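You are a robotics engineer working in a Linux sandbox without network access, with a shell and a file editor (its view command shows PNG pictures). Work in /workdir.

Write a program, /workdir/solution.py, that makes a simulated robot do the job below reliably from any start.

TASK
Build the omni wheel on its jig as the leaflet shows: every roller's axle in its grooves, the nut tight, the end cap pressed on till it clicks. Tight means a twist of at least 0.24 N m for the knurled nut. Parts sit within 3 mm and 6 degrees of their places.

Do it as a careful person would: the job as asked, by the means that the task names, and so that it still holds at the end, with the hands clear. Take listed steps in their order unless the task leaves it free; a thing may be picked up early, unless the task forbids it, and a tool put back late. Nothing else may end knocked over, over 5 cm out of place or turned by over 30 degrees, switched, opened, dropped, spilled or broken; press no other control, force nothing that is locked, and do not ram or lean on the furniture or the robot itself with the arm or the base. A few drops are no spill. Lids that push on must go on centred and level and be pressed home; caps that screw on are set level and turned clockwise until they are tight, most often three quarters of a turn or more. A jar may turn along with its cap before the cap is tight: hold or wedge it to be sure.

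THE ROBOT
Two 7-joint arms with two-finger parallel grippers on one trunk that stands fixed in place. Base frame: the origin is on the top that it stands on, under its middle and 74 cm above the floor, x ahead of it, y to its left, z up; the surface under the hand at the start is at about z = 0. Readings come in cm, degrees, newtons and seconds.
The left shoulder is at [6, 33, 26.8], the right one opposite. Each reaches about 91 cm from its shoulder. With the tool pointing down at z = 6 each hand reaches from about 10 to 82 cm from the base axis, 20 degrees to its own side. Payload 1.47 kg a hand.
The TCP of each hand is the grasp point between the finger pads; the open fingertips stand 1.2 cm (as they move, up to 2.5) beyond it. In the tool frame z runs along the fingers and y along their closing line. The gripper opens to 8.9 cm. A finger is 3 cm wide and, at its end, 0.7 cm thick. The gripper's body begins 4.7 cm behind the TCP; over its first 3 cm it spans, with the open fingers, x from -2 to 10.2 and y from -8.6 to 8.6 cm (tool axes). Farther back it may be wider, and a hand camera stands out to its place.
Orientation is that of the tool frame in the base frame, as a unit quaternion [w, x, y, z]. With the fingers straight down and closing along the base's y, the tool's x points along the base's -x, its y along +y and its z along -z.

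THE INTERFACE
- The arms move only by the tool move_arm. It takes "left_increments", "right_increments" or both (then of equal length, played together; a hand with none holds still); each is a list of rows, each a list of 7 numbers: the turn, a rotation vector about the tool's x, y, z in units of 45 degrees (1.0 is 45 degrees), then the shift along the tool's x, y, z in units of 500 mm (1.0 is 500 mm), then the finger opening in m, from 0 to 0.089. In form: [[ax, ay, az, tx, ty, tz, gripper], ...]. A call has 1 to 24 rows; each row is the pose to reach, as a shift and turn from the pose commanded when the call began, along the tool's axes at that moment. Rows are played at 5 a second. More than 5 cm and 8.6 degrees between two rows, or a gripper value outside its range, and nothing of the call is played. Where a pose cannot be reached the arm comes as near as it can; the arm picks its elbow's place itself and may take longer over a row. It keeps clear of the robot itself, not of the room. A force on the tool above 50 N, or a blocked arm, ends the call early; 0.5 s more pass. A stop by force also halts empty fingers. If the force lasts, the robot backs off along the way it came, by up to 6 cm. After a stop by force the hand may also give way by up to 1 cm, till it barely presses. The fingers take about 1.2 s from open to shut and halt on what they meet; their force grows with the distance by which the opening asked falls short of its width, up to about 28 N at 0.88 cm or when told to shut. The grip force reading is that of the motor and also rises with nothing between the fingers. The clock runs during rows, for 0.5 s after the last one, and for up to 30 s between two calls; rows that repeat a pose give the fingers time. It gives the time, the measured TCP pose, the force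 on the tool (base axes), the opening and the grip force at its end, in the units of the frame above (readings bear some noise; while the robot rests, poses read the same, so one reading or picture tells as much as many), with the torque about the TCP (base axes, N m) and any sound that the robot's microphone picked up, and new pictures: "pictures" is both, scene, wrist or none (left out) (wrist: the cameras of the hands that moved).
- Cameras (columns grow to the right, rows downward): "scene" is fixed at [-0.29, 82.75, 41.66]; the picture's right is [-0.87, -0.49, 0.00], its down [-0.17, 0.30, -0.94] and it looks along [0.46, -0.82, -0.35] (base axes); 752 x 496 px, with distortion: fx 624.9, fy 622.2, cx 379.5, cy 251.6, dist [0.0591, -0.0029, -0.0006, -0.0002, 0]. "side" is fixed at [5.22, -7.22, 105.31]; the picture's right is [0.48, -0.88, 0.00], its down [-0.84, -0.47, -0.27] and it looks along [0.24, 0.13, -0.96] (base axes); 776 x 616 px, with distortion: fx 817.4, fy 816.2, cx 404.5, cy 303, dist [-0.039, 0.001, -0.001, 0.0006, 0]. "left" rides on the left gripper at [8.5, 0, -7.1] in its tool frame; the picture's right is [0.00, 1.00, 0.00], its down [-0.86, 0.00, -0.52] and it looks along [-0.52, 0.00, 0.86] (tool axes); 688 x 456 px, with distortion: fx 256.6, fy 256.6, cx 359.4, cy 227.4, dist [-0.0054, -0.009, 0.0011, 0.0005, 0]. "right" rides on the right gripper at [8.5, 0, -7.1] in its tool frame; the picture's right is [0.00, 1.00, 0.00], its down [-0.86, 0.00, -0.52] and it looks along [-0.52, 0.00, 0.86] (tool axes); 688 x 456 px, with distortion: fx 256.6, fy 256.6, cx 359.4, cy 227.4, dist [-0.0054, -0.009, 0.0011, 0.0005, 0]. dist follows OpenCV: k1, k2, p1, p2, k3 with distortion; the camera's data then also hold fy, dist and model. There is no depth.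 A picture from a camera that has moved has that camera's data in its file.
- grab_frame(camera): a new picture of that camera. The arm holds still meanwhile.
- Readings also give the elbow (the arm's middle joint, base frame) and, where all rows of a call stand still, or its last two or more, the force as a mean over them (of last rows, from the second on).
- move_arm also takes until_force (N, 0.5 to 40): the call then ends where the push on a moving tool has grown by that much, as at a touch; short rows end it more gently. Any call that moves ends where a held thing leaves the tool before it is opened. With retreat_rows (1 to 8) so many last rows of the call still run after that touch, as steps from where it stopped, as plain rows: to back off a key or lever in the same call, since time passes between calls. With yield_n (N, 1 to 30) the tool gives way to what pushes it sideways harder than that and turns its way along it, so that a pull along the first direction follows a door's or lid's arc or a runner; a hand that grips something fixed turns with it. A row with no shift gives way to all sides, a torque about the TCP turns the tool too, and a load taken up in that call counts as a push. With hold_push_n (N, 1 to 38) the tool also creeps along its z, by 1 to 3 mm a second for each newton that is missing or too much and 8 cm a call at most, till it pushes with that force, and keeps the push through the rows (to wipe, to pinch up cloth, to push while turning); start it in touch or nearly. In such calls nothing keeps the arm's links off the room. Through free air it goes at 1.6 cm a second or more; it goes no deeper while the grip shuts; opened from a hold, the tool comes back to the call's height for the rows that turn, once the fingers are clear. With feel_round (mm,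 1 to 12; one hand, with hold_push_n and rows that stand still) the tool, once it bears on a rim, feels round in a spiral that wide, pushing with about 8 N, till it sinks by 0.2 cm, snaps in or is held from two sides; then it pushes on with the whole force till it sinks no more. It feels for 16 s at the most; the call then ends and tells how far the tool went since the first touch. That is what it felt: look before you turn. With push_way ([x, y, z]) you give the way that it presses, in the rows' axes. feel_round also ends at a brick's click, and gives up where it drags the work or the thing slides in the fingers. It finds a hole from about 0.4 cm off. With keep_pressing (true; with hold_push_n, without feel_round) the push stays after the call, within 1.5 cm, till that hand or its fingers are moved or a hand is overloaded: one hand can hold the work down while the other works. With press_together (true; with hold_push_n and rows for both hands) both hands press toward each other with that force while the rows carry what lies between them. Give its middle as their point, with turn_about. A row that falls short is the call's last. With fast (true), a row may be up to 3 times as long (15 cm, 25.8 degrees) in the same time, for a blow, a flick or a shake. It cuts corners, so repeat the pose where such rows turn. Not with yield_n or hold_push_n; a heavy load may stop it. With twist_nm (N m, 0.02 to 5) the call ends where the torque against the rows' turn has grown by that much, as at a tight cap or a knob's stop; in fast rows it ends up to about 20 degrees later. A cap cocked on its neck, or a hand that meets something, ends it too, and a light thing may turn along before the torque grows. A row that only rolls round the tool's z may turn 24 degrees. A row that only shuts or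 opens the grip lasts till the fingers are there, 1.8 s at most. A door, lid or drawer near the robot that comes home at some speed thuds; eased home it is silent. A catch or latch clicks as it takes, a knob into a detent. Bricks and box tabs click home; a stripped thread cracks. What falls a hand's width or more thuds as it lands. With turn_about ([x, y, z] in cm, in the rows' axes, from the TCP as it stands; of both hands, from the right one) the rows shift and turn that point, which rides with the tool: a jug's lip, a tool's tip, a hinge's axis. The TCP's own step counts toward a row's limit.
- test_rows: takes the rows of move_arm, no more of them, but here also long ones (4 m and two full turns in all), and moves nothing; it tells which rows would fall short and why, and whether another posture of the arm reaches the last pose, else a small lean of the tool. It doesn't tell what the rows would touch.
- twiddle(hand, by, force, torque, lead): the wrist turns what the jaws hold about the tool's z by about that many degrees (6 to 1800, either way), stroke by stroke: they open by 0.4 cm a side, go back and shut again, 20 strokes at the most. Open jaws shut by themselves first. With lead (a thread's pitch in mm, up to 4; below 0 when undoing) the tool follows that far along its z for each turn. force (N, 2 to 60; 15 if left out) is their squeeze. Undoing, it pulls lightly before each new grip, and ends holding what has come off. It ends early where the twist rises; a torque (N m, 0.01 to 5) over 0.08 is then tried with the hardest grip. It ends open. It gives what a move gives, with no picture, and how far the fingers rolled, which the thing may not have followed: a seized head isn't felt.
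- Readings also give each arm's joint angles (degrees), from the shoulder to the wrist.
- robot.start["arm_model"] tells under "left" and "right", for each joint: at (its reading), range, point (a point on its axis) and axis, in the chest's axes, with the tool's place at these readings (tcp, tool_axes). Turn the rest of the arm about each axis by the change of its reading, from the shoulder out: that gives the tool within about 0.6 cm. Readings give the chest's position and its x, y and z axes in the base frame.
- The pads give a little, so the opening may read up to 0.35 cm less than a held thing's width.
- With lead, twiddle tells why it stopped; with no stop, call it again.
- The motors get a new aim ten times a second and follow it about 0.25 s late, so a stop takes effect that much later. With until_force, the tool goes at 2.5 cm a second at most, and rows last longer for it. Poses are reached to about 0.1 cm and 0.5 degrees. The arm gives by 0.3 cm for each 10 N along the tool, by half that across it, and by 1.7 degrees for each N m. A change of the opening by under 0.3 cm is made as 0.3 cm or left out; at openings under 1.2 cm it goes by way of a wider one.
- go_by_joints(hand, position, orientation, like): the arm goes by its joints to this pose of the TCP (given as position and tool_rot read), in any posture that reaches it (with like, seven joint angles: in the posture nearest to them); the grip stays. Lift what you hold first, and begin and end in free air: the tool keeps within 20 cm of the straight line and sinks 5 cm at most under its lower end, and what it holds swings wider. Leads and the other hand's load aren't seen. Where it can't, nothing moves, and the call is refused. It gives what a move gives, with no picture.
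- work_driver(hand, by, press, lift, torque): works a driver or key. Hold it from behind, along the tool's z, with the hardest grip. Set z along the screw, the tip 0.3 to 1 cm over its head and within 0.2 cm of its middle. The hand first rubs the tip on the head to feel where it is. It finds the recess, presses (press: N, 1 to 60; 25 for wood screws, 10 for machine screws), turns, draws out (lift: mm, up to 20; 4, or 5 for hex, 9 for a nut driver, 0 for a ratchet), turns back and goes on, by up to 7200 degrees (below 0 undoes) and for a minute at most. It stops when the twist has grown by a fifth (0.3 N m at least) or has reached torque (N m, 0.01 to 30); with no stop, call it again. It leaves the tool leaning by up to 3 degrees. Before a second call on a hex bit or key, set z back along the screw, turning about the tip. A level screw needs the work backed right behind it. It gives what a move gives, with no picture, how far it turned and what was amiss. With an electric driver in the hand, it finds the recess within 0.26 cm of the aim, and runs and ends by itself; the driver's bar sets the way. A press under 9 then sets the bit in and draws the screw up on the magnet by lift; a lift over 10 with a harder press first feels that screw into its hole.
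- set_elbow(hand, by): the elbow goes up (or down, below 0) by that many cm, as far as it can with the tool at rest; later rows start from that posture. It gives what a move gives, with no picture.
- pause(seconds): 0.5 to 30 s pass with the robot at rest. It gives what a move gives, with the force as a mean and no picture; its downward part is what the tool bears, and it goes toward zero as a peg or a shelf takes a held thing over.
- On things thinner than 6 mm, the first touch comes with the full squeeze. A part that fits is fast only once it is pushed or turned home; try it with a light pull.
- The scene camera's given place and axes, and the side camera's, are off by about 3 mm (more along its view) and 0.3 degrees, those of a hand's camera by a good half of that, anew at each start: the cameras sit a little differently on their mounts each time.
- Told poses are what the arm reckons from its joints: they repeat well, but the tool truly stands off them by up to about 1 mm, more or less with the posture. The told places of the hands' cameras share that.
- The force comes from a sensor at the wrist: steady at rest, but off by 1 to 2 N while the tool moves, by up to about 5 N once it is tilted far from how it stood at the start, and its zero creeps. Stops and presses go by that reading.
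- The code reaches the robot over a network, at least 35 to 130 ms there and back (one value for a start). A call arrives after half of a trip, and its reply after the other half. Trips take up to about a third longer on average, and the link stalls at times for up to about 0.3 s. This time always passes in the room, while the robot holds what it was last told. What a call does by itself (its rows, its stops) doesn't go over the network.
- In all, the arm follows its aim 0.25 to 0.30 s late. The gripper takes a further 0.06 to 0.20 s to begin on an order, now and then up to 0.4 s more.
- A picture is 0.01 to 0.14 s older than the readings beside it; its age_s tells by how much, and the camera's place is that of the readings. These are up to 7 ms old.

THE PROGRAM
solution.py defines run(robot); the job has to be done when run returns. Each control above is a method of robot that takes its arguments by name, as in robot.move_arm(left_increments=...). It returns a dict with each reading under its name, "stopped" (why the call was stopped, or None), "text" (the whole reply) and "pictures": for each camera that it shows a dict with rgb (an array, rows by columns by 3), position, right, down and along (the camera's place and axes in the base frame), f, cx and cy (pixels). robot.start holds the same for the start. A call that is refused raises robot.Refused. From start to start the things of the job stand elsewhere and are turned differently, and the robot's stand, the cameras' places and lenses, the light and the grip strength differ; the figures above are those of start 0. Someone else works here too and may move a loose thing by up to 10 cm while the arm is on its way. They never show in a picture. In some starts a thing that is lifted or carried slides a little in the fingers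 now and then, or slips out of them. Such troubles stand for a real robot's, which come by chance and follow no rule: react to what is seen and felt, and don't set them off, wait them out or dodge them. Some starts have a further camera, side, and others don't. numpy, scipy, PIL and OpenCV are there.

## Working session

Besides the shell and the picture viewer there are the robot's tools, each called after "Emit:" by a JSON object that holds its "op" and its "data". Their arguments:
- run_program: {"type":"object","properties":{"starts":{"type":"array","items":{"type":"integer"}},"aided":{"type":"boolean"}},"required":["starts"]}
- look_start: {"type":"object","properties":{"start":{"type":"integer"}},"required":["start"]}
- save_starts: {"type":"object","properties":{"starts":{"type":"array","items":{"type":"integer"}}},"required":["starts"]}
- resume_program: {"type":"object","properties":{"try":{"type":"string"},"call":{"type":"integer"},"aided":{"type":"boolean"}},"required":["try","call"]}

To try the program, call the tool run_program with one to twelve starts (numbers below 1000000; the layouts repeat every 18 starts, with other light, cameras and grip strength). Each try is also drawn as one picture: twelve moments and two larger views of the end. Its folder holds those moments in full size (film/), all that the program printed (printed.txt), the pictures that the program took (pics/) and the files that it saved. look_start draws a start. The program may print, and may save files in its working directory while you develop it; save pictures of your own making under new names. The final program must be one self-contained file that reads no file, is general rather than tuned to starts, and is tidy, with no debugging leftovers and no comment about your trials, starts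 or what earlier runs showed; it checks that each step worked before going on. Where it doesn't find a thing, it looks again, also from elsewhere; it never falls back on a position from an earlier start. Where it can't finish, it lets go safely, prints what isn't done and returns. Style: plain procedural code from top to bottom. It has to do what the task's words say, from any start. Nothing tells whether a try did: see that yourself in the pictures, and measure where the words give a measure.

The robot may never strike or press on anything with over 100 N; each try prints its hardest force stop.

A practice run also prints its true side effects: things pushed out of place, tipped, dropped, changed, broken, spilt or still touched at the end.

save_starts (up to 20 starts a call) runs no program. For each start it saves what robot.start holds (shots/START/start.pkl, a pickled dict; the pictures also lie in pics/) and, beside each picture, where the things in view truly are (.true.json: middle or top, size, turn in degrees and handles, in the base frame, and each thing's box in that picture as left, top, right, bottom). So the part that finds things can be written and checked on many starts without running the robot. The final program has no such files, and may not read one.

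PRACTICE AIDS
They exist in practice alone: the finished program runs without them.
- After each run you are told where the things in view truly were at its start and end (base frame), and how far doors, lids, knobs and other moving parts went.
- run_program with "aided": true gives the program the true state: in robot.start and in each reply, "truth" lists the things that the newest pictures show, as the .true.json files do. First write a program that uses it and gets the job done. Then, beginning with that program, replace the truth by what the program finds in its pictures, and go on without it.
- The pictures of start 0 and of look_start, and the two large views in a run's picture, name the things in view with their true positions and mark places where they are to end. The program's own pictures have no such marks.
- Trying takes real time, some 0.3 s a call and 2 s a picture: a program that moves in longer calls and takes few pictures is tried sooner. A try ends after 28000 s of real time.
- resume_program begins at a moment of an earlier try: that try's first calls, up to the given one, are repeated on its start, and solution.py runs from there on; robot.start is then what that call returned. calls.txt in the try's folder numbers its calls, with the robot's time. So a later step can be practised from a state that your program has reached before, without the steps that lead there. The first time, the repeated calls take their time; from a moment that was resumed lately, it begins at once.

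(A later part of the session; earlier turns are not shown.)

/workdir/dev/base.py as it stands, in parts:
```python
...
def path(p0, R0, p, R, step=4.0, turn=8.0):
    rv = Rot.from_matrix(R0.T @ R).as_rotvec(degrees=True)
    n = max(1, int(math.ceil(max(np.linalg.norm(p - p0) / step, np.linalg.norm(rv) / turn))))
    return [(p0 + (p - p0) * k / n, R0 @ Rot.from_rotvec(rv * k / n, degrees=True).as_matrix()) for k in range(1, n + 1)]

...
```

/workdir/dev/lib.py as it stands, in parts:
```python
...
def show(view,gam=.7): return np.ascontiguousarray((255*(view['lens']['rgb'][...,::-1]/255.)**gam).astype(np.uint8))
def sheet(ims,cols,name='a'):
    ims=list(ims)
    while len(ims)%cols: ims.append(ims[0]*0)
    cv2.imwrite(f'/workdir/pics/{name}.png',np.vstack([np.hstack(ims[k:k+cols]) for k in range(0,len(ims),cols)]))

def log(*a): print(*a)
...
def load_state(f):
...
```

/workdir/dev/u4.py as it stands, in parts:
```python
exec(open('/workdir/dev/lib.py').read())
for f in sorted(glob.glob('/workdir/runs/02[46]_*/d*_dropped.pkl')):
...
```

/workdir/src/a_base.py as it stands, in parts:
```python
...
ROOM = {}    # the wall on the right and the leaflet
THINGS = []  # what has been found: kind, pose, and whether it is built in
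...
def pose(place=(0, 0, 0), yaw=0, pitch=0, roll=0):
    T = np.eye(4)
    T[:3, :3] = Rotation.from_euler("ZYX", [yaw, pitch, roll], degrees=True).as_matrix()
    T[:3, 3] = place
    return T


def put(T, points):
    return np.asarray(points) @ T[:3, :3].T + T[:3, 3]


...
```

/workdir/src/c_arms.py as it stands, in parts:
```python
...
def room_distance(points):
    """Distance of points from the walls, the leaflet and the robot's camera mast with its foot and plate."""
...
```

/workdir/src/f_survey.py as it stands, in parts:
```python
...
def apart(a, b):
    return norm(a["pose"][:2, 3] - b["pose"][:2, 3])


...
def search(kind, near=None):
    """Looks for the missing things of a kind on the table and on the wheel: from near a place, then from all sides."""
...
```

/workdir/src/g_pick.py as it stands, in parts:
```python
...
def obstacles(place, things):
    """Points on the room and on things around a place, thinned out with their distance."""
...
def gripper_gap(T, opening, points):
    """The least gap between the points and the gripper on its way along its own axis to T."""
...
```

Emit:
{"op": "run_program", "data": {"starts": [54,55,56,57,58,59,63,71], "aided": true}}

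```text
start 54: the program ran to its end; ended at 1033 s after 498 calls; force stops 0; side effects: none; picture: runs/032_start54/film.png
truly, at the start (base frame, cm): drive hub middle [40.3, 11.0, 4.5], turned -108.0 degrees; inner spider middle [15.8, -6.8, 0.8], turned -14.0 degrees; middle spider middle [40.5, -10.9, 1.5], turned -90.0 degrees; outer spider middle [32.1, -28.8, 0.5], turned -17.0 degrees; clamp washer middle [43.6, 19.7, 1.2], turned -107.0 degrees; roller middle [24.8, 35.6, 2.0], turned -95.0 degrees; roller middle [22.8, 18.2, 1.5], turned 19.0 degrees; roller middle [5.7, 13.7, 1.4], turned 14.0 degrees; roller middle [45.3, 1.1, 1.4], turned 1.0 degrees; roller middle [31.8, 12.9, 1.4], turned 98.0 degrees; roller middle [35.5, 27.9, 2.0], turned -93.0 degrees; roller middle [35.2, 23.3, 2.0], turned -93.0 degrees; roller middle [20.7, 3.6, 1.4], turned 70.0 degrees; knurled nut middle [49.8, 32.0, 0.7], turned -73.0 degrees; end cap middle [31.4, -6.0, 0.8], turned -104.0 degrees; leaflet middle [58.5, 6.4, 13.3], turned -90.0 degrees
truly, at the end (base frame, cm): drive hub middle [29.0, 5.5, 7.3], turned -93.0 degrees; inner spider middle [29.0, 5.5, 4.2], turned -3.0 degrees; middle spider middle [29.0, 5.5, 6.5], turned -93.0 degrees; outer spider middle [29.0, 5.5, 8.4], turned 87.0 degrees; clamp washer middle [29.0, 5.5, 9.1], turned 111.0 degrees; roller middle [32.3, 1.9, 7.8], turned -48.0 degrees; roller middle [29.3, 10.3, 4.9], turned 87.0 degrees; roller middle [25.4, 2.2, 7.8], turned 42.0 degrees; roller middle [28.8, 0.6, 4.9], turned -93.0 degrees; roller middle [32.6, 8.8, 7.8], turned -138.0 degrees; roller middle [25.7, 9.1, 7.8], turned 132.0 degrees; roller middle [33.8, 5.2, 4.9], turned -3.0 degrees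; roller middle [24.2, 5.7, 4.9], turned 177.0 degrees; knurled nut middle [29.0, 5.5, 10.0], turned -124.0 degrees; end cap middle [29.0, 5.5, 11.8], turned -62.0 degrees; roller holder middle [35.3, 25.6, 1.1], turned -93.0 degrees
The wheel is built.

start 55: the program ran to its end; ended at 1110 s after 549 calls; force stops 0; side effects: none; picture: runs/032_start55/film.png
truly, at the start (base frame, cm): drive hub middle [44.0, 10.7, 4.5], turned -87.0 degrees; inner spider middle [22.5, -14.8, 0.8], turned 34.0 degrees; middle spider middle [40.9, -14.2, 1.5], turned -91.0 degrees; outer spider middle [20.8, -31.8, 0.5], turned -178.0 degrees; clamp washer middle [45.1, 18.3, 1.2], turned -82.0 degrees; roller middle [25.3, 29.6, 2.0], turned -90.0 degrees; roller middle [25.3, 25.0, 2.0], turned -90.0 degrees; roller middle [16.4, 0.9, 1.4], turned -71.0 degrees; roller middle [25.1, 12.3, 1.5], turned 38.0 degrees; roller middle [34.7, 29.7, 2.0], turned -89.0 degrees; roller middle [36.0, 8.1, 1.4], turned 147.0 degrees; roller middle [8.8, 8.6, 1.4], turned 12.0 degrees; roller middle [24.7, 3.3, 2.2], turned 96.0 degrees; knurled nut middle [42.7, 30.3, 0.7], turned -119.0 degrees; end cap middle [39.5, -2.3, 0.8], turned 50.0 degrees; leaflet middle [58.4, 0.5, 13.3], turned -90.0 degrees
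truly, at the end (base frame, cm): drive hub middle [29.0, 0.5, 7.3], turned -95.0 degrees; inner spider middle [29.0, 0.5, 4.2], turned 85.0 degrees; middle spider middle [29.0, 0.5, 6.5], turned -95.0 degrees; outer spider middle [29.0, 0.5, 8.4], turned 174.0 degrees; clamp washer middle [29.0, 0.4, 9.1], turned -113.0 degrees; roller middle [25.2, -2.6, 7.8], turned -140.0 degrees; roller middle [26.0, 4.2, 7.8], turned -50.0 degrees; roller middle [28.6, -4.3, 4.9], turned -95.0 degrees; roller middle [33.9, 0.0, 4.9], turned 175.0 degrees; roller middle [32.1, -3.3, 7.8], turned -50.0 degrees; roller middle [29.5, 5.3, 4.9], turned 85.0 degrees; roller middle [32.8, 3.6, 7.8], turned 40.0 degrees; roller middle [24.2, 0.9, 4.9], turned 175.0 degrees; knurled nut middle [29.0, 0.5, 10.0], turned 160.0 degrees; end cap middle [29.0, 0.5, 11.8], turned 44.0 degrees; roller holder middle [34.8, 22.8, 1.1], turned -89.0 degrees
The wheel is built.

start 56: the program ran to its end; ended at 1093 s after 532 calls; force stops 0; side effects: none; picture: runs/032_start56/film.png
truly, at the start (base frame, cm): drive hub middle [12.4, 20.0, 4.5], turned -24.0 degrees; inner spider middle [16.0, -11.1, 0.8], turned -34.0 degrees; middle spider middle [40.5, -9.5, 1.5], turned -90.0 degrees; outer spider middle [24.8, -33.1, 0.5], turned -27.0 degrees; clamp washer middle [42.6, 22.8, 1.2], turned -81.0 degrees; roller middle [33.7, 2.5, 2.2], turned 106.0 degrees; roller middle [42.8, 10.9, 1.4], turned -169.0 degrees; roller middle [15.7, 12.5, 1.4], turned 72.0 degrees; roller middle [22.0, 21.7, 2.0], turned -87.0 degrees; roller middle [38.1, 14.1, 1.4], turned 58.0 degrees; roller middle [34.8, 30.3, 2.0], turned -98.0 degrees; roller middle [25.4, 9.8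, 2.2], turned 147.0 degrees; roller middle [33.6, 21.2, 2.0], turned -98.0 degrees; knurled nut middle [43.0, 35.2, 0.7], turned -97.0 degrees; end cap middle [39.7, 2.6, 0.8], turned -81.0 degrees; washer rest middle [42.6, 22.8, 0.9], turned -81.0 degrees
truly, at the end (base frame, cm): drive hub middle [29.0, 5.5, 7.3], turned 86.0 degrees; inner spider middle [29.0, 5.5, 4.2], turned -5.0 degrees; middle spider middle [29.0, 5.5, 6.5], turned -94.0 degrees; outer spider middle [29.0, 5.5, 8.4], turned -5.0 degrees; clamp washer middle [29.0, 5.4, 9.1], turned -162.0 degrees; roller middle [33.8, 5.1, 4.9], turned -5.0 degrees; roller middle [24.2, 5.9, 4.9], turned 175.0 degrees; roller middle [28.6, 0.6, 4.9], turned 85.0 degrees; roller middle [25.9, 9.3, 7.8], turned -50.0 degrees; roller middle [29.4, 10.3, 4.9], turned 85.0 degrees; roller middle [32.1, 1.8, 7.8], turned -50.0 degrees; roller middle [25.4, 2.3, 7.8], turned 41.0 degrees; roller middle [32.7, 8.6, 7.8], turned 41.0 degrees; knurled nut middle [29.0, 5.5, 10.0], turned 179.0 degrees; end cap middle [29.0, 5.5, 11.8], turned -86.0 degrees; roller holder middle [34.5, 28.0, 1.1], turned -98.0 degrees
The wheel is built.

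start 57: the program ran to its end; ended at 1136 s after 565 calls; force stops 0; side effects: none; picture: runs/032_start57/film.png
truly, at the start (base frame, cm): drive hub middle [42.2, 12.0, 4.5], turned 8.0 degrees; inner spider middle [19.2, -14.8, 0.8], turned -87.0 degrees; middle spider middle [38.1, -7.5, 1.5], turned -75.0 degrees; outer spider middle [37.4, -28.8, 0.5], turned -21.0 degrees; clamp washer middle [44.6, 19.2, 1.2], turned -93.0 degrees; roller middle [24.5, 32.9, 2.0], turned -90.0 degrees; roller middle [15.3, 13.8, 1.4], turned -3.0 degrees; roller middle [24.5, 23.7, 2.0], turned -90.0 degrees; roller middle [21.2, -5.4, 1.4], turned 57.0 degrees; roller middle [34.3, 12.1, 1.8], turned 177.0 degrees; roller middle [35.6, 31.2, 2.0], turned -95.0 degrees; roller middle [14.9, -3.9, 1.4], turned 62.0 degrees; roller middle [24.6, 13.5, 1.4], turned -78.0 degrees; knurled nut middle [44.4, 25.5, 0.7], turned -89.0 degrees; end cap middle [9.1, 15.2, 0.8], turned 89.0 degrees; roller holder middle [35.4, 28.9, 1.1], turned -95.0 degrees
truly, at the end (base frame, cm): drive hub middle [29.0, 5.5, 7.3], turned -4.0 degrees; inner spider middle [29.0, 5.5, 4.2], turned -96.0 degrees; middle spider middle [29.0, 5.5, 6.5], turned -96.0 degrees; outer spider middle [29.0, 5.5, 8.4], turned 84.0 degrees; clamp washer middle [29.1, 5.5, 9.1], turned -50.0 degrees; roller middle [25.3, 2.4, 7.8], turned -141.0 degrees; roller middle [29.5, 10.3, 4.9], turned -96.0 degrees; roller middle [28.5, 0.7, 4.9], turned -95.0 degrees; roller middle [33.8, 5.0, 4.9], turned 174.0 degrees; roller middle [32.1, 1.8, 7.8], turned -51.0 degrees; roller middle [25.9, 9.3, 7.8], turned -50.0 degrees; roller middle [24.1, 6.0, 4.9], turned 174.0 degrees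; roller middle [32.8, 8.5, 7.8], turned -140.0 degrees; knurled nut middle [29.0, 5.5, 10.0], turned 136.0 degrees; end cap middle [29.0, 5.5, 11.8], turned 84.0 degrees; roller holder middle [35.4, 28.9, 1.1], turned -95.0 degrees
The wheel is built.

start 58: the program ran to its end; ended at 1120 s after 590 calls; force stops 0; side effects: none; picture: runs/032_start58/film.png
truly, at the start (base frame, cm): drive hub middle [42.4, 18.7, 4.5], turned -87.0 degrees; inner spider middle [26.3, -11.7, 0.8], turned -93.0 degrees; middle spider middle [40.5, -9.5, 1.5], turned -90.0 degrees; outer spider middle [18.9, -31.0, 0.5], turned 81.0 degrees; clamp washer middle [41.7, 26.3, 1.2], turned -85.0 degrees; roller middle [37.1, 9.5, 1.4], turned -125.0 degrees; roller middle [9.0, 16.2, 1.4], turned -54.0 degrees; roller middle [16.5, 1.4, 1.4], turned -77.0 degrees; roller middle [33.6, -5.2, 1.4], turned 99.0 degrees; roller middle [34.1, 31.9, 2.0], turned -88.0 degrees; roller middle [34.3, 27.4, 2.0], turned -88.0 degrees; roller middle [34.4, 22.8, 2.0], turned -88.0 degrees; roller middle [27.9, 10.4, 2.2], turned 67.0 degrees; knurled nut middle [41.2, 38.0, 0.7], turned -88.0 degrees; end cap middle [16.9, 6.5, 0.8], turned 51.0 degrees; leaflet middle [58.1, 5.0, 13.3], turned -90.0 degrees
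truly, at the end (base frame, cm): drive hub middle [29.0, 5.5, 7.3], turned -95.0 degrees; inner spider middle [29.0, 5.5, 4.2], turned -95.0 degrees; middle spider middle [29.0, 5.5, 6.5], turned -95.0 degrees; outer spider middle [29.0, 5.5, 8.4], turned 174.0 degrees; clamp washer middle [29.0, 5.4, 9.1], turned 53.0 degrees; roller middle [24.2, 5.8, 4.9], turned 175.0 degrees; roller middle [25.3, 2.4, 7.8], turned -140.0 degrees; roller middle [29.5, 10.3, 4.9], turned -95.0 degrees; roller middle [33.9, 5.1, 4.9], turned 175.0 degrees; roller middle [32.1, 1.7, 7.8], turned -50.0 degrees; roller middle [25.9, 9.2, 7.8], turned 130.0 degrees; roller middle [32.8, 8.5, 7.8], turned -140.0 degrees; roller middle [28.6, 0.6, 4.9], turned -95.0 degrees; knurled nut middle [29.0, 5.5, 10.0], turned -162.0 degrees; end cap middle [29.0, 5.5, 11.8], turned 45.0 degrees; roller holder middle [34.3, 25.0, 1.1], turned -88.0 degrees
The wheel is built.

start 59: the program ran to its end; ended at 1013 s after 512 calls; force stops 0; side effects: none; picture: runs/032_start59/film.png
truly, at the start (base frame, cm): drive hub middle [16.4, 4.0, 4.5], turned -76.0 degrees; inner spider middle [20.1, -14.0, 0.8], turned 168.0 degrees; middle spider middle [39.1, -13.6, 1.5], turned -93.0 degrees; outer spider middle [34.1, -35.3, 0.5], turned -95.0 degrees; clamp washer middle [43.6, 21.6, 1.2], turned -121.0 degrees; roller middle [26.2, 35.9, 2.0], turned -100.0 degrees; roller middle [25.4, 31.4, 2.0], turned -100.0 degrees; roller middle [39.4, 10.7, 1.4], turned 15.0 degrees; roller middle [16.3, 12.1, 1.4], turned -127.0 degrees; roller middle [34.5, 32.9, 2.0], turned -90.0 degrees; roller middle [12.0, 22.8, 1.4], turned 169.0 degrees; roller middle [29.3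, -2.4, 1.4], turned 150.0 degrees; roller middle [40.8, -0.7, 1.4], turned 95.0 degrees; knurled nut middle [48.2, 33.1, 0.7], turned -54.0 degrees; end cap middle [19.8, -1.7, 0.8], turned -17.0 degrees; roller holder middle [34.5, 26.0, 1.1], turned -90.0 degrees
truly, at the end (base frame, cm): drive hub middle [29.0, 5.5, 7.3], turned -95.0 degrees; inner spider middle [29.0, 5.5, 4.2], turned 175.0 degrees; middle spider middle [29.0, 5.5, 6.5], turned -95.0 degrees; outer spider middle [29.0, 5.5, 8.4], turned -5.0 degrees; clamp washer middle [29.0, 5.5, 9.1], turned -109.0 degrees; roller middle [32.2, 1.8, 7.8], turned -50.0 degrees; roller middle [25.9, 9.2, 7.8], turned -50.0 degrees; roller middle [28.6, 0.7, 4.9], turned 85.0 degrees; roller middle [33.8, 5.1, 4.9], turned 175.0 degrees; roller middle [25.4, 2.3, 7.8], turned 40.0 degrees; roller middle [32.7, 8.7, 7.8], turned -140.0 degrees; roller middle [29.4, 10.4, 4.9], turned 85.0 degrees; roller middle [24.2, 5.9, 4.9], turned -5.0 degrees; knurled nut middle [29.0, 5.5, 10.0], turned -137.0 degrees; end cap middle [29.0, 5.5, 11.8], turned 23.0 degrees; roller holder middle [34.5, 26.0, 1.1], turned -90.0 degrees
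The wheel is built.

start 63: the program ran to its end; ended at 1022 s after 495 calls; force stops 0; side effects: none; picture: runs/032_start63/film.png
truly, at the start (base frame, cm): drive hub middle [43.8, 15.2, 4.5], turned -98.0 degrees; inner spider middle [22.8, -11.8, 0.8], turned -49.0 degrees; middle spider middle [40.5, -9.5, 1.5], turned -90.0 degrees; outer spider middle [33.9, -30.4, 0.5], turned -135.0 degrees; clamp washer middle [42.8, 28.8, 1.2], turned -102.0 degrees; roller middle [34.2, 8.1, 2.2], turned -9.0 degrees; roller middle [23.0, 28.8, 2.0], turned -84.0 degrees; roller middle [9.4, 16.3, 1.4], turned -137.0 degrees; roller middle [24.1, 19.7, 2.0], turned -84.0 degrees; roller middle [35.4, 36.5, 2.0], turned -91.0 degrees; roller middle [35.3, 31.9, 2.0], turned -91.0 degrees; roller middle [21.4, 11.5, 1.4], turned -156.0 degrees; roller middle [35.8, 15.4, 1.4], turned 102.0 degrees; knurled nut middle [43.1, 6.0, 0.7], turned 16.0 degrees; end cap middle [21.7, 1.9, 0.8], turned -121.0 degrees; leaflet middle [58.0, 11.2, 13.3], turned -91.0 degrees
truly, at the end (base frame, cm): drive hub middle [29.0, 5.5, 7.3], turned -95.0 degrees; inner spider middle [29.0, 5.5, 4.2], turned -5.0 degrees; middle spider middle [29.0, 5.5, 6.5], turned -95.0 degrees; outer spider middle [29.0, 5.5, 8.4], turned -96.0 degrees; clamp washer middle [29.1, 5.4, 9.1], turned -120.0 degrees; roller middle [28.5, 0.6, 4.9], turned -95.0 degrees; roller middle [26.0, 9.3, 7.8], turned -50.0 degrees; roller middle [32.8, 8.6, 7.8], turned -140.0 degrees; roller middle [33.8, 5.0, 4.9], turned 175.0 degrees; roller middle [32.0, 1.7, 7.8], turned -50.0 degrees; roller middle [25.3, 2.4, 7.8], turned -140.0 degrees; roller middle [29.4, 10.3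, 4.9], turned -95.0 degrees; roller middle [24.1, 5.9, 4.9], turned 175.0 degrees; knurled nut middle [29.0, 5.5, 10.0], turned -38.0 degrees; end cap middle [29.0, 5.5, 11.8], turned -126.0 degrees; roller holder middle [35.2, 29.6, 1.1], turned -91.0 degrees
The wheel is built.

start 71: the program ran to its end; ended at 1030 s after 518 calls; force stops 0; side effects: none; picture: runs/032_start71/film.png
truly, at the start (base frame, cm): drive hub middle [41.0, 14.9, 4.5], turned 30.0 degrees; inner spider middle [19.9, -12.2, 0.8], turned 127.0 degrees; middle spider middle [40.0, -16.3, 1.5], turned -176.0 degrees; outer spider middle [39.2, -35.9, 0.5], turned -116.0 degrees; clamp washer middle [43.9, 30.1, 1.2], turned -94.0 degrees; roller middle [26.5, 32.8, 2.0], turned -91.0 degrees; roller middle [14.1, 24.7, 1.4], turned 178.0 degrees; roller middle [13.7, 0.6, 1.4], turned 9.0 degrees; roller middle [30.6, 10.4, 2.2], turned -8.0 degrees; roller middle [35.4, 36.4, 2.0], turned -87.0 degrees; roller middle [35.7, 31.8, 2.0], turned -87.0 degrees; roller middle [24.2, 5.0, 2.2], turned 19.0 degrees; roller middle [35.5, 24.9, 1.9], turned 8.0 degrees; knurled nut middle [31.1, -5.5, 0.7], turned 171.0 degrees; end cap middle [17.3, 6.8, 0.8], turned -25.0 degrees; leaflet middle [58.4, 5.5, 13.3], turned -90.0 degrees
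truly, at the end (base frame, cm): drive hub middle [29.0, 5.5, 7.3], turned -4.0 degrees; inner spider middle [29.0, 5.5, 4.2], turned 175.0 degrees; middle spider middle [29.0, 5.5, 6.5], turned -95.0 degrees; outer spider middle [29.0, 5.5, 8.4], turned -5.0 degrees; clamp washer middle [29.0, 5.5, 9.1], turned -17.0 degrees; roller middle [25.9, 9.3, 7.8], turned -50.0 degrees; roller middle [32.1, 1.7, 7.8], turned 130.0 degrees; roller middle [24.2, 5.9, 4.9], turned -5.0 degrees; roller middle [28.6, 0.6, 4.9], turned 85.0 degrees; roller middle [25.2, 2.4, 7.8], turned -140.0 degrees; roller middle [33.9, 5.0, 4.9], turned -5.0 degrees; roller middle [29.5, 10.3, 4.9], turned 85.0 degrees; roller middle [32.7, 8.6, 7.8], turned 40.0 degrees; knurled nut middle [29.0, 5.5, 10.0], turned -168.0 degrees; end cap middle [29.0, 5.5, 11.8], turned -31.0 degrees; roller holder middle [35.8, 29.5, 1.1], turned -87.0 degrees
The wheel is built.
```

```bash
cd /workdir; python3 dev/ev.py '032_*'; grep -h "thread at" runs/032_*/log.txt | cut -c1-100
```

```text
== 032_start54
0 park: no way right 1 [83.2 -19.3 -50.8 120. -15.5 73.1 -141.3]
491 move_arm stopped=stopped in row 4 (right hand): it sank and bears again, or is held from two sides; the commanded pose is now the measured one | the right tool went since the first touch
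   repeats: {}
== 032_start55
198 NOTE bad grip
209 pick (42.87 3.01 1.30 y-0.4 t4.7) -> (44.04 3.37 2.32 y-11.5 t28.8) merit 0.01 | true-est [-4.84 -0.37 -0.92] dyaw 20.5 tilt 5
209 LOST roller (44.04 3.37 2.32 y-11.5 t28.8)
460 wiggle to -0.03 F [-1.4, 1.2, 5.0] M [0.09, 0.13, -0.02] w 4.76
523 placed [0.01 0.08 -0.09 0.76 -0.57 16.42] merit 0.68 | true-est [0.02 -0.01 0.09] dyaw -30.3 tilt 0
542 move_arm stopped=stopped in row 4 (left hand): it sank and bears again, or is held from two sides; the commanded pose is now the measured one | the left tool went since the first touch: 
   repeats: {}
== 032_start56
103 grip [0.1 0.02 0.01 0.21 0.05 0.05] merit 0.45 0 | true-est [-0.05 -0.04 -0.08] dyaw 0.1 tilt 0
197 pick (29.00 -9.00 1.39 y0.0 t0.0) -> (29.08 -8.54 2.51 y-5.0 t39.0) merit 0.00 | true-est [0.92 -7.46 -1.11] dyaw 5.0 tilt 5
197 LOST roller (29.08 -8.54 2.51 y-5.0 t39.0)
506 placed [0.01 -0.01 -0.02 -0.26 -0.55 3.54] merit 0.68 | true-est [-0. -0. 0.02] dyaw 0.3 tilt 0
525 move_arm stopped=stopped in row 4 (left hand): it sank and bears again, or is held from two sides; the commanded pose is now the measured one | the left tool went since the first touch: 
   repeats: {}
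== 032_start57
0 park: no way right 1 [83.2 -20.5 -51.1 121.5 -16.6 72.4 -140.9]
184 NOTE bad grip
195 pick (42.98 2.99 1.44 y-0.4 t-1.8) -> (42.73 2.44 2.45 y16.6 t20.4) merit 0.00 | true-est [-8.93 2.96 2.45] dyaw -17.6 tilt 111
195 LOST roller (42.73 2.44 2.45 y16.6 t20.4)
365 move_arm stopped=None | right hand out of reach, approached as far as the arm can: row 5 (row 5: the arm is stretched; short by 2.7 cm and 0.0 degrees)
366 move_arm stopped=None | right hand out of reach, approached as far as the arm can: row 1 (row 1: the arm is stretched; short by 1.8 cm and 0.0 degrees)
538 placed [-0.05 -0.04 -0.08 -0.49 0.88 21.98] merit 0.71 | true-est [-0.01 -0.06 0.08] dyaw 29.9 tilt 0
558 move_arm stopped=stopped in row 4 (right hand): it sank and bears again, or is held from two sides; the commanded pose is now the measured one | the right tool went since the first touch
   repeats: {}
== 032_start58
74 pick (37.10 9.51 1.34 y144.9 t0.6) -> (37.20 9.21 1.33 y158.3 t1.4) merit 0.00 | true-est [5.2 -2.31 0.07] dyaw -6.3 tilt 109
74 LOST roller (37.20 9.21 1.33 y158.3 t1.4)
91 NOTE not reached [-0.11 0.14 0.47 -0.05 -0.2 0.19] F [0.2, 0.0, 0.0] M [0.0, 0.04, -0.01] w 3.53
232 NOTE not reached [0.06 -0.04 0.67 -0.14 -0.7 0.02] F [-0.6, -0.7, 1.0] M [0.1, -0.16, -0.02] w 4.32
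450 move_arm stopped=stopped in row 4 (left hand): the held thing left the tool; the commanded pose is now the measured one
450 LOST outer spider (31.91 -22.04 15.63 y36.6 t179.9)
470 placed [0.02 -0. 0.02 -0. -3.85 -1.43] merit 0.57 | true-est [-0.11 0.02 -0.01] dyaw 2.4 tilt 0
482 placed [-0.04 -0.04 0.16 -0. 3.76 1.27] merit 0.48 | true-est [-0.03 0.13 -0.15] dyaw -1.3 tilt 23
564 placed [-0.04 -0.05 0.01 -0.41 0.72 23.51] merit 0.68 | true-est [0.04 -0.01 -0.01] dyaw 0.4 tilt 0
583 move_arm stopped=stopped in row 4 (left hand): it sank and bears again, or is held from two sides; the commanded pose is now the measured one | the left tool went since the first touch: 
   repeats: {}
== 032_start59
54 pick (29.22 -2.42 1.38 y60.0 t2.6) -> (28.88 -2.40 1.75 y57.5 t-26.3) merit 0.03 | true-est [-4.38 -3.4 -0.35] dyaw 17.5 tilt 20
54 LOST roller (28.88 -2.40 1.75 y57.5 t-26.3)
123 grip [0.01 0.03 0.47 0.17 -0.04 0.24] merit 0.78 1 | true-est [0.04 -0.01 -0.05] dyaw -0.1 tilt 0
486 placed [-0. 0.03 0.01 0.36 -0.23 17.55] merit 0.67 | true-est [-0. -0.05 -0.01] dyaw 30.1 tilt 0
505 move_arm stopped=stopped in row 4 (left hand): it sank and bears again, or is held from two sides; the commanded pose is now the measured one | the left tool went since the first touch: 
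   repeats: {}
== 032_start63
468 placed [-0.01 -0. 0.04 0.64 -0.2 26.7] merit 0.63 | true-est [-0.02 -0.06 -0.04] dyaw 30.6 tilt 0
488 move_arm stopped=stopped in row 4 (right hand): it sank and bears again, or is held from two sides; the commanded pose is now the measured one | the right tool went since the first touch
   repeats: {}
== 032_start71
60 go_by_joints stopped=stopped (right hand): the held thing left the tool; the commanded pose is now the measured one | heard: thud | stopped (right hand): the held thing left the tool; the
60 LOST roller (39.01 -5.07 19.98 y-0.1 t-0.1)
264 grip [0.02 -0.01 0.58 0.1 0.04 0.09] merit 0.76 3 | true-est [-0.03 -0.03 -0.07] dyaw 0.4 tilt 0
338 move_arm stopped=None | left hand out of reach, approached as far as the arm can: row 3 (row 3: the arm would meet the robot's body; short by 2.6 cm and 0.0 degrees)
462 NOTE plan anew [-0.53 0.31 0. 0. -0. 4.81] 0.8
492 placed [-0. -0.01 0.01 0.31 -0.63 17.36] merit 0.72 | true-est [0.01 0.01 -0.01] dyaw 0.0 tilt 0
511 move_arm stopped=stopped in row 4 (right hand): it sank and bears again, or is held from two sides; the commanded pose is now the measured one | the right tool went since the first touch
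   repeats: {}
[460 t803 r722]   thread at 1.06 True F [-0.3, 0.4, -0.9] M [0.06, 0.11, 0.02] w 3.29
[512 t886 r783]   thread at 1.02 True F [-0.2, 1.1, -0.4] M [0.06, 0.07, 0.01] w 3.41
[495 t860 r745]   thread at 1.03 True F [-0.2, -0.4, -0.4] M [0.02, 0.01, 0.0] w 3.40
[527 t887 r765]   thread at 1.05 True F [-0.7, 0.5, 1.0] M [-0.05, -0.01, -0.02] w 3.29
[553 t909 r799]   thread at 1.09 True F [-0.4, -1.7, -0.8] M [0.25, -0.02, -0.03] w 3.24
[475 t802 r723]   thread at 1.07 True F [-1.2, 0.7, 0.5] M [-0.05, 0.02, -0.02] w 3.28
[457 t774 r698]   thread at 1.08 True F [0.1, -0.5, -2.4] M [-0.02, -0.03, -0.01] w 3.41
[481 t797 r742]   thread at 1.06 True F [0.3, 0.1, -2.0] M [0.1, -0.02, 0.0] w 3.25
```

```bash
cd /workdir && python3 dev/ev.py 032_start58 82 102 | grep -v "detect\|aim" | cut -c1-170; python3 dev/ev.py 032_start58 222 243 | grep -v "detect\|aim"| cut -c1-170;  python3 dev/ev.py 032_start55 188 200 | grep -v "detect\|aim"| cut -c1-170; python3 dev/ev.py 032_start57 355 372 | grep -v "detect\|aim"| cut -c1-170; python3 dev/ev.py 032_start71 328 345 | grep -v "detect\|aim"| cut -c1-170
```

```text
== 032_start58
83 plan roller (42.51 6.77 1.18 y75.7 t1.3) cost 19 left (([0. , -0.4, 1.9]), ([0., 0., 12.]), 4.35, '')
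83 plan roller (42.51 6.77 1.18 y75.7 t1.3) cost 10 left (([-0. , 0. , 1.8]), ([-0., 0., 0.]), 4.35, '')
83 in the way? roller (42.51 6.77 1.18 y75.7 t1.3) 19 10
83 plan roller (33.60 -5.24 1.35 y21.4 t6.6) cost 80 right (([0. , 0.5, 2.1]), ([-0., 0., -12.]), 3.55, '')
89 pick (33.60 -5.24 1.35 y21.4 t6.6) -> (33.63 -5.25 1.31 y21.6 t5.0) merit 0.68 | true-est [-0.03 0.05 0.09] dyaw -12.6 tilt 69
91 NOTE not reached [-0.11 0.14 0.47 -0.05 -0.2 0.19] F [0.2, 0.0, 0.0] M [0.0, 0.04, -0.01] w 3.53
92 plan roller (33.63 -5.25 1.31 y21.6 t5.0) cost 84 left (([-0. , 0.5, 2.1]), ([-0., 0., -12.]), 3.55, '')
100 pick (33.63 -5.25 1.31 y21.6 t5.0) -> (33.54 -5.20 1.48 y21.5 t5.0) merit 0.65 | true-est [0.06 -0. -0.08] dyaw -12.5 tilt 69
   repeats: {}
== 032_start58
223 wheel [-0. 0.03 -0.18] top [-0. 0.02 -0.33] | true-est [0.01 -0.04 -0.03] dyaw 0.3 tilt 0
223 placed [-0.17 0.09 0.17 -0. 0.18 -0.08] merit 0.64 | true-est [0.03 0.07 -0.12] dyaw 0.4 tilt 85
223 turn in seat left roller 2 cost 9 gap 0.44
223 turn in seat right roller 2 cost 13 gap 0.44
223 plan roller (43.00 2.00 1.39 y180.0 t0.0) cost 10 left (([0. , 0. , 1.8]), ([0., 0., 0.]), 4.35, '')
230 pick (43.00 2.00 1.39 y180.0 t0.0) -> (43.00 2.24 1.28 y179.4 t5.7) merit 0.65 | true-est [-0. 0.06 0.12] dyaw 0.6 tilt 5
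232 NOTE not reached [0.06 -0.04 0.67 -0.14 -0.7 0.02] F [-0.6, -0.7, 1.0] M [0.1, -0.16, -0.02] w 4.32
233 turn in seat left roller 2 cost 7 gap 0.44
233 turn in seat right roller 2 cost 13 gap 0.44
233 plan roller (43.00 2.24 1.28 y179.4 t5.7) cost 15 right (([0. , 0. , 1.8]), ([180., 0., 0.]), 4.35, '')
241 pick (43.00 2.24 1.28 y179.4 t5.7) -> (42.99 2.31 1.31 y179.7 t5.3) merit 0.72 | true-est [0.01 -0.01 0.09] dyaw 0.3 tilt 5
   repeats: {}
== 032_start55
188 wheel [0.04 0.02 0.2] top [0.06 0. 0.62] | true-est [-0.02 0.09 -0.02] dyaw 0.5 tilt 0
188 placed [0.05 -0.01 -0.13 0. -0.16 0.82] merit 0.67 | true-est [-0. 0.06 0.18] dyaw -0.4 tilt 28
188 turn in seat left roller 1 cost 9 gap 0.44
188 turn in seat right roller 1 cost 11 gap 0.44
188 plan roller (43.00 3.00 1.39 y0.0 t0.0) cost 10 left (([0. , 0. , 1.8]), ([180., 0., 0.]), 4.35, '')
195 pick (43.00 3.00 1.39 y0.0 t0.0) -> (42.87 3.01 1.30 y-0.4 t4.7) merit 0.66 | true-est [-0.07 -0.01 0.1] dyaw 0.4 tilt 5
198 gripped F [0.6, 0.0, 0.4] M [0.01, 0.07, 0.0] w 1.64 0.1 [0.08 0.02 0. -0. -0.08 0.1]
198 NOTE bad grip
   repeats: {}
== 032_start57
360 pick (35.59 31.26 1.92 y-6.2 t6.0) -> (35.61 31.25 1.93 y-5.3 t-0.3) merit 0.77 | true-est [-0.01 -0.05 0.07] dyaw 0.3 tilt 0
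363 gripped F [-0.8, 0.5, 0.8] M [-0.09, -0.12, -0.02] w 2.76 28.3 [-0.03 -0.07 -0. 0.16 -0.12 0.17]
365 move_arm stopped=None | right hand out of reach, approached as far as the arm can: row 5 (row 5: the arm is stretched; short by 2.7 cm and 0.0 degrees)
365 turn in seat right roller 5 cost 24 gap 0.12
366 move_arm stopped=None | right hand out of reach, approached as far as the arm can: row 1 (row 1: the arm is stretched; short by 1.8 cm and 0.0 degrees)
369 grip [-0.06 0.02 -0.01 0. -0.76 0.04] merit 0.69 0 | true-est [-0.04 0.08 0.04] dyaw 0.4 tilt 23
369 wheel [0.02 0.01 0.04] top [0.03 0.01 -0.04] | true-est [-0.05 0.02 -0.03] dyaw 0.2 tilt 0
372 grip [-0.01 -0.01 0.01 0. -0.1 -0.51] merit 0.67 0 | true-est [-0.02 0.06 0.06] dyaw -0.1 tilt 23
372 wheel [0.01 -0.03 0.04] top [0.01 -0.03 -0.03] | true-est [-0.06 0.05 -0.03] dyaw 0.2 tilt 0
   repeats: {}
== 032_start71
328 lowered to -0.02 False F [0.3, 0.9, 1.5] M [-0.14, 0.02, 0.0] w 2.76
334 wheel [-0.01 0.02 -0.61] top [-0.01 0.01 -0.99] | true-est [0.02 -0.05 -0.03] dyaw -0.1 tilt 0
334 placed [-0.04 -0.03 0.13 0. -1.17 1.34] merit 0.69 | true-est [0.08 -0.03 -0.12] dyaw -1.4 tilt 14
334 turn in seat left roller 6 cost 21 gap 0.13
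334 turn in seat right roller 6 cost 23 gap 0.13
334 plan roller (35.47 24.84 1.71 y98.7 t0.8) cost 94 left (([0. , -0.8, 1.5]), ([-90., 0., 0.]), 7.6, 'POOR')
334 plan roller (13.99 24.65 1.26 y88.7 t-3.1) cost 83 left (([-1. , 0. , 1.7]), ([-0., -30., -0.]), 4.35, 'POOR')
338 move_arm stopped=None | left hand out of reach, approached as far as the arm can: row 3 (row 3: the arm would meet the robot's body; short by 2.6 cm and 0.0 degrees)
342 pick (13.99 24.65 1.26 y88.7 t-3.1) -> (14.01 24.72 1.35 y87.4 t0.7) merit 0.76 | true-est [0.09 -0.02 0.05] dyaw 0.6 tilt 0
345 gripped F [0.5, 1.1, 0.4] M [-0.13, 0.07, 0.03] w 2.81 28.1 [-0.01 0.02 0. 0.26 -0.09 0.01]
345 low way [40. 15. 1.39] None
345 low way [17. -3. 1.39] None
345 low way [20. -6. 1.39] None
345 low way [43. 12. 1.39] None
345 low way [24. -8. 1.39] None
345 low way [16. 1. 1.39] None
345 low way [43. 7. 1.39] None
345 low way [43. 2. 1.39] None
345 low way [27. -11. 1.39] None
345 low way [41. -3. 1.39] None
345 low way [38. -6. 1.39] None
345 low way [31. -13. 1.39] None
345 low way [37. -10. 1.39] None
345 low way [42. -7. 1.39] None
   repeats: {}
```

```bash
cd /workdir && cat > /tmp/q.py <<'EOF'
exec(open('/workdir/dev/lib.py').read())
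views,things,truth=load_state('032_start58/d230_pick.pkl')
print(ROOM); T=views[-1]['tool']; print(T)
t=things[0]; G=T@pose([0,0,5.5])
pts=obstacles(G[:3,3],[u for u in THINGS if apart(u,t)>1])
print(gripper_gap(G,4.35,pts), room_distance(put(G,[[10.3,0,-5.5],[10.3,0,-10]])))
print([u for u in truth if u['name']=='leaflet'])
sheet([show(v) for v in views],2)
EOF
python3 /tmp/q.py; grep -h "^\[23[12]" runs/032_start58/log.txt | cut -c1-400
```

```text
{'wall': np.float64(-54.4), 'leaflet': array([[ 1. ,  0. ,  0. , 48.6],
       [ 0. ,  1. ,  0. ,  5. ],
       [ 0. ,  0. ,  1. ,  0. ],
       [ 0. ,  0. ,  0. ,  1. ]])}
[[ 1.   -0.   -0.   42.97]
 [-0.   -1.   -0.    2.05]
 [-0.    0.   -1.    8.73]
 [ 0.    0.    0.    1.  ]]
1.2609398593687449 [1.34 3.98]
[{'name': 'leaflet', 'centre': [58.1, 5.0, 13.3], 'size': [42.0, 19.3, 26.5], 'yaw': -90.0, 'tilt': 0, 'foot_top_z': [0.0, 26.5]}]
[232 t400 r369]       move_arm stopped=stopped in row 9 (left hand): the force on the tool changed by as much as was asked; the commanded pose now lies on the row's line, as far along as the tool got | stopped in row 9 (left hand): the force on the tool changed by as much as was asked; the commanded pose now lies on the row's line, as far along as the tool got
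[232 t400 r369] NOTE not reached [ 0.06 -0.04  0.67 -0.14 -0.7   0.02] F [-0.6, -0.7, 1.0] M [0.1, -0.16, -0.02] w 4.32
```

View /workdir/pics/a.png

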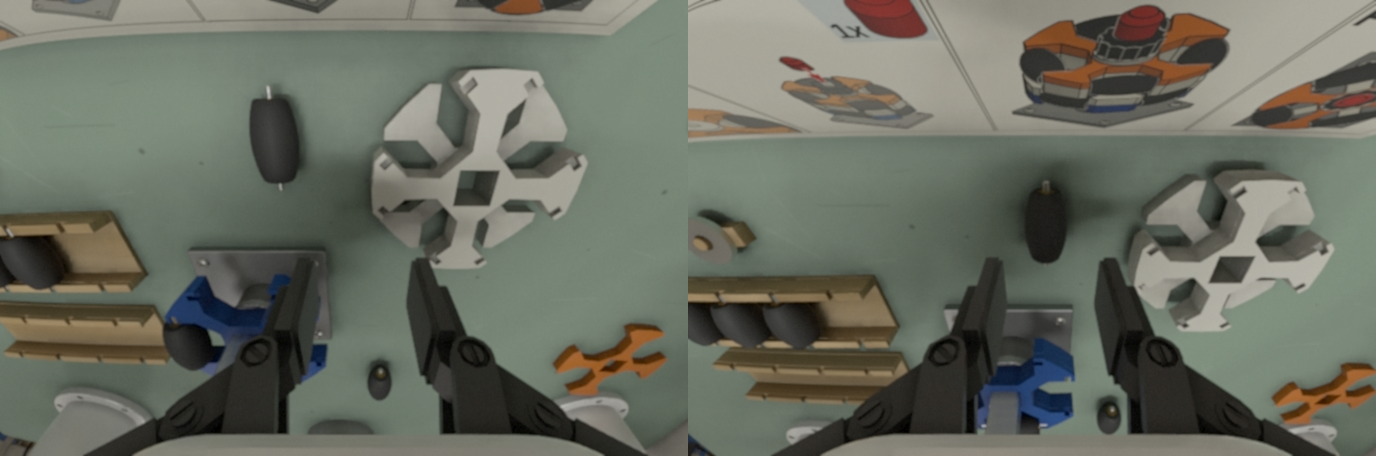

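```bash
cd /workdir && cat > /tmp/q.py <<'EOF'
exec(open('/workdir/dev/lib.py').read())
import re
out=[]
for f in sorted(glob.glob('/workdir/runs/0[123][237]_*/d*_pick.pkl')):
    d=pickle.load(open(f,'rb')); ROOM.update(d['state']['ROOM'])
    G=d['views'][-1]['tool']@pose([0,0,5.5]); n=int(re.search(r'd(\d+)_pick',f).group(1))
    p=put(G,[[10.3,y,z] for y in (-1.6,1.6) for z in (-5.5,-10)])
    g=room_distance(p).min()
    if g<3.5 and G[0,3]>30:
        L=[l for l in open(os.path.dirname(f)+'/log.txt') if re.match(r'\[(%d|%d|%d) '%(n+1,n+2,n+3),l) and re.search('gripped|not reached',l)]
        out.append((round(g,2),f[14:],G[:3,3].round(1),G[:3,0].round(2),L[0][18:70] if L else ''))
for o in sorted(out,key=lambda o:o[0])[:14]: print(*o)
EOF
python3 /tmp/q.py
```

```text
0.36 023_start46/d185_pick.pkl [42.7  9.6  3.2] [ 0.97 -0.23 -0.06] ipped F [0.3, -0.1, 0.0] M [0.0, 0.03, -0.01] w 2.77
1.09 017_start37/d255_pick.pkl [43.   3.   3.3] [ 1.    0.   -0.01] ipped F [0.0, 0.1, 0.0] M [-0.03, 0.0, 0.01] w 2.81 
1.25 032_start55/d195_pick.pkl [43.1  3.   3.2] [ 1.  0. -0.] ipped F [0.6, 0.0, 0.4] M [0.01, 0.07, 0.0] w 1.64 0
1.26 017_start40/d240_pick.pkl [43.1  9.1  3.2] [1. 0. 0.] ipped F [-0.1, 0.0, 0.9] M [-0.04, 0.01, 0.03] w 2.7
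1.26 032_start57/d195_pick.pkl [43.1  3.   3.3] [ 1.   -0.   -0.03] 
1.3 017_start40/d213_pick.pkl [43.1  1.9  3.3] [1. 0. 0.] ipped F [0.3, -0.8, 0.2] M [0.11, 0.06, 0.01] w 2.76
1.3 023_start51/d185_pick.pkl [38.   6.   3.2] [ 1.  0. -0.] ipped F [-1.2, 0.1, 2.3] M [0.01, -0.37, 0.04] w 2.7
1.34 032_start58/d230_pick.pkl [43.   2.   3.2] [ 1. -0. -0.] TE not reached [ 0.06 -0.04  0.67 -0.14 -0.7   0.02]
1.63 032_start55/d115_pick.pkl [44.1 10.7  5.3] [ 1.    0.04 -0.  ] ipped F [0.0, -0.2, 0.1] M [0.09, 0.01, 0.0] w 2.21 
1.63 032_start59/d198_pick.pkl [43.   8.9  3.2] [ 1.  0. -0.] ipped F [-0.4, 0.4, 0.4] M [0.0, -0.02, -0.01] w 2.8
2.3 032_start55/d209_pick.pkl [42.8  3.1  3.1] [ 1.   -0.01  0.08] 
2.47 023_start44/d296_pick.pkl [30.8  2.6  3. ] [ 0.86 -0.1  -0.5 ] ipped F [1.1, 0.8, 9.4] M [0.3, -0.02, 0.02] w 5.92 
2.76 023_start43/d474_pick.pkl [45.9 15.9  3.1] [ 0.56 -0.83  0.04] ipped F [0.1, -0.1, 0.0] M [0.0, -0.03, 0.01] w 2.81
3.07 032_start59/d171_pick.pkl [40.8 -0.8  3.3] [ 1.    0.09 -0.03] ipped F [-0.2, 0.0, 0.4] M [-0.02, -0.01, -0.01] w 2
```

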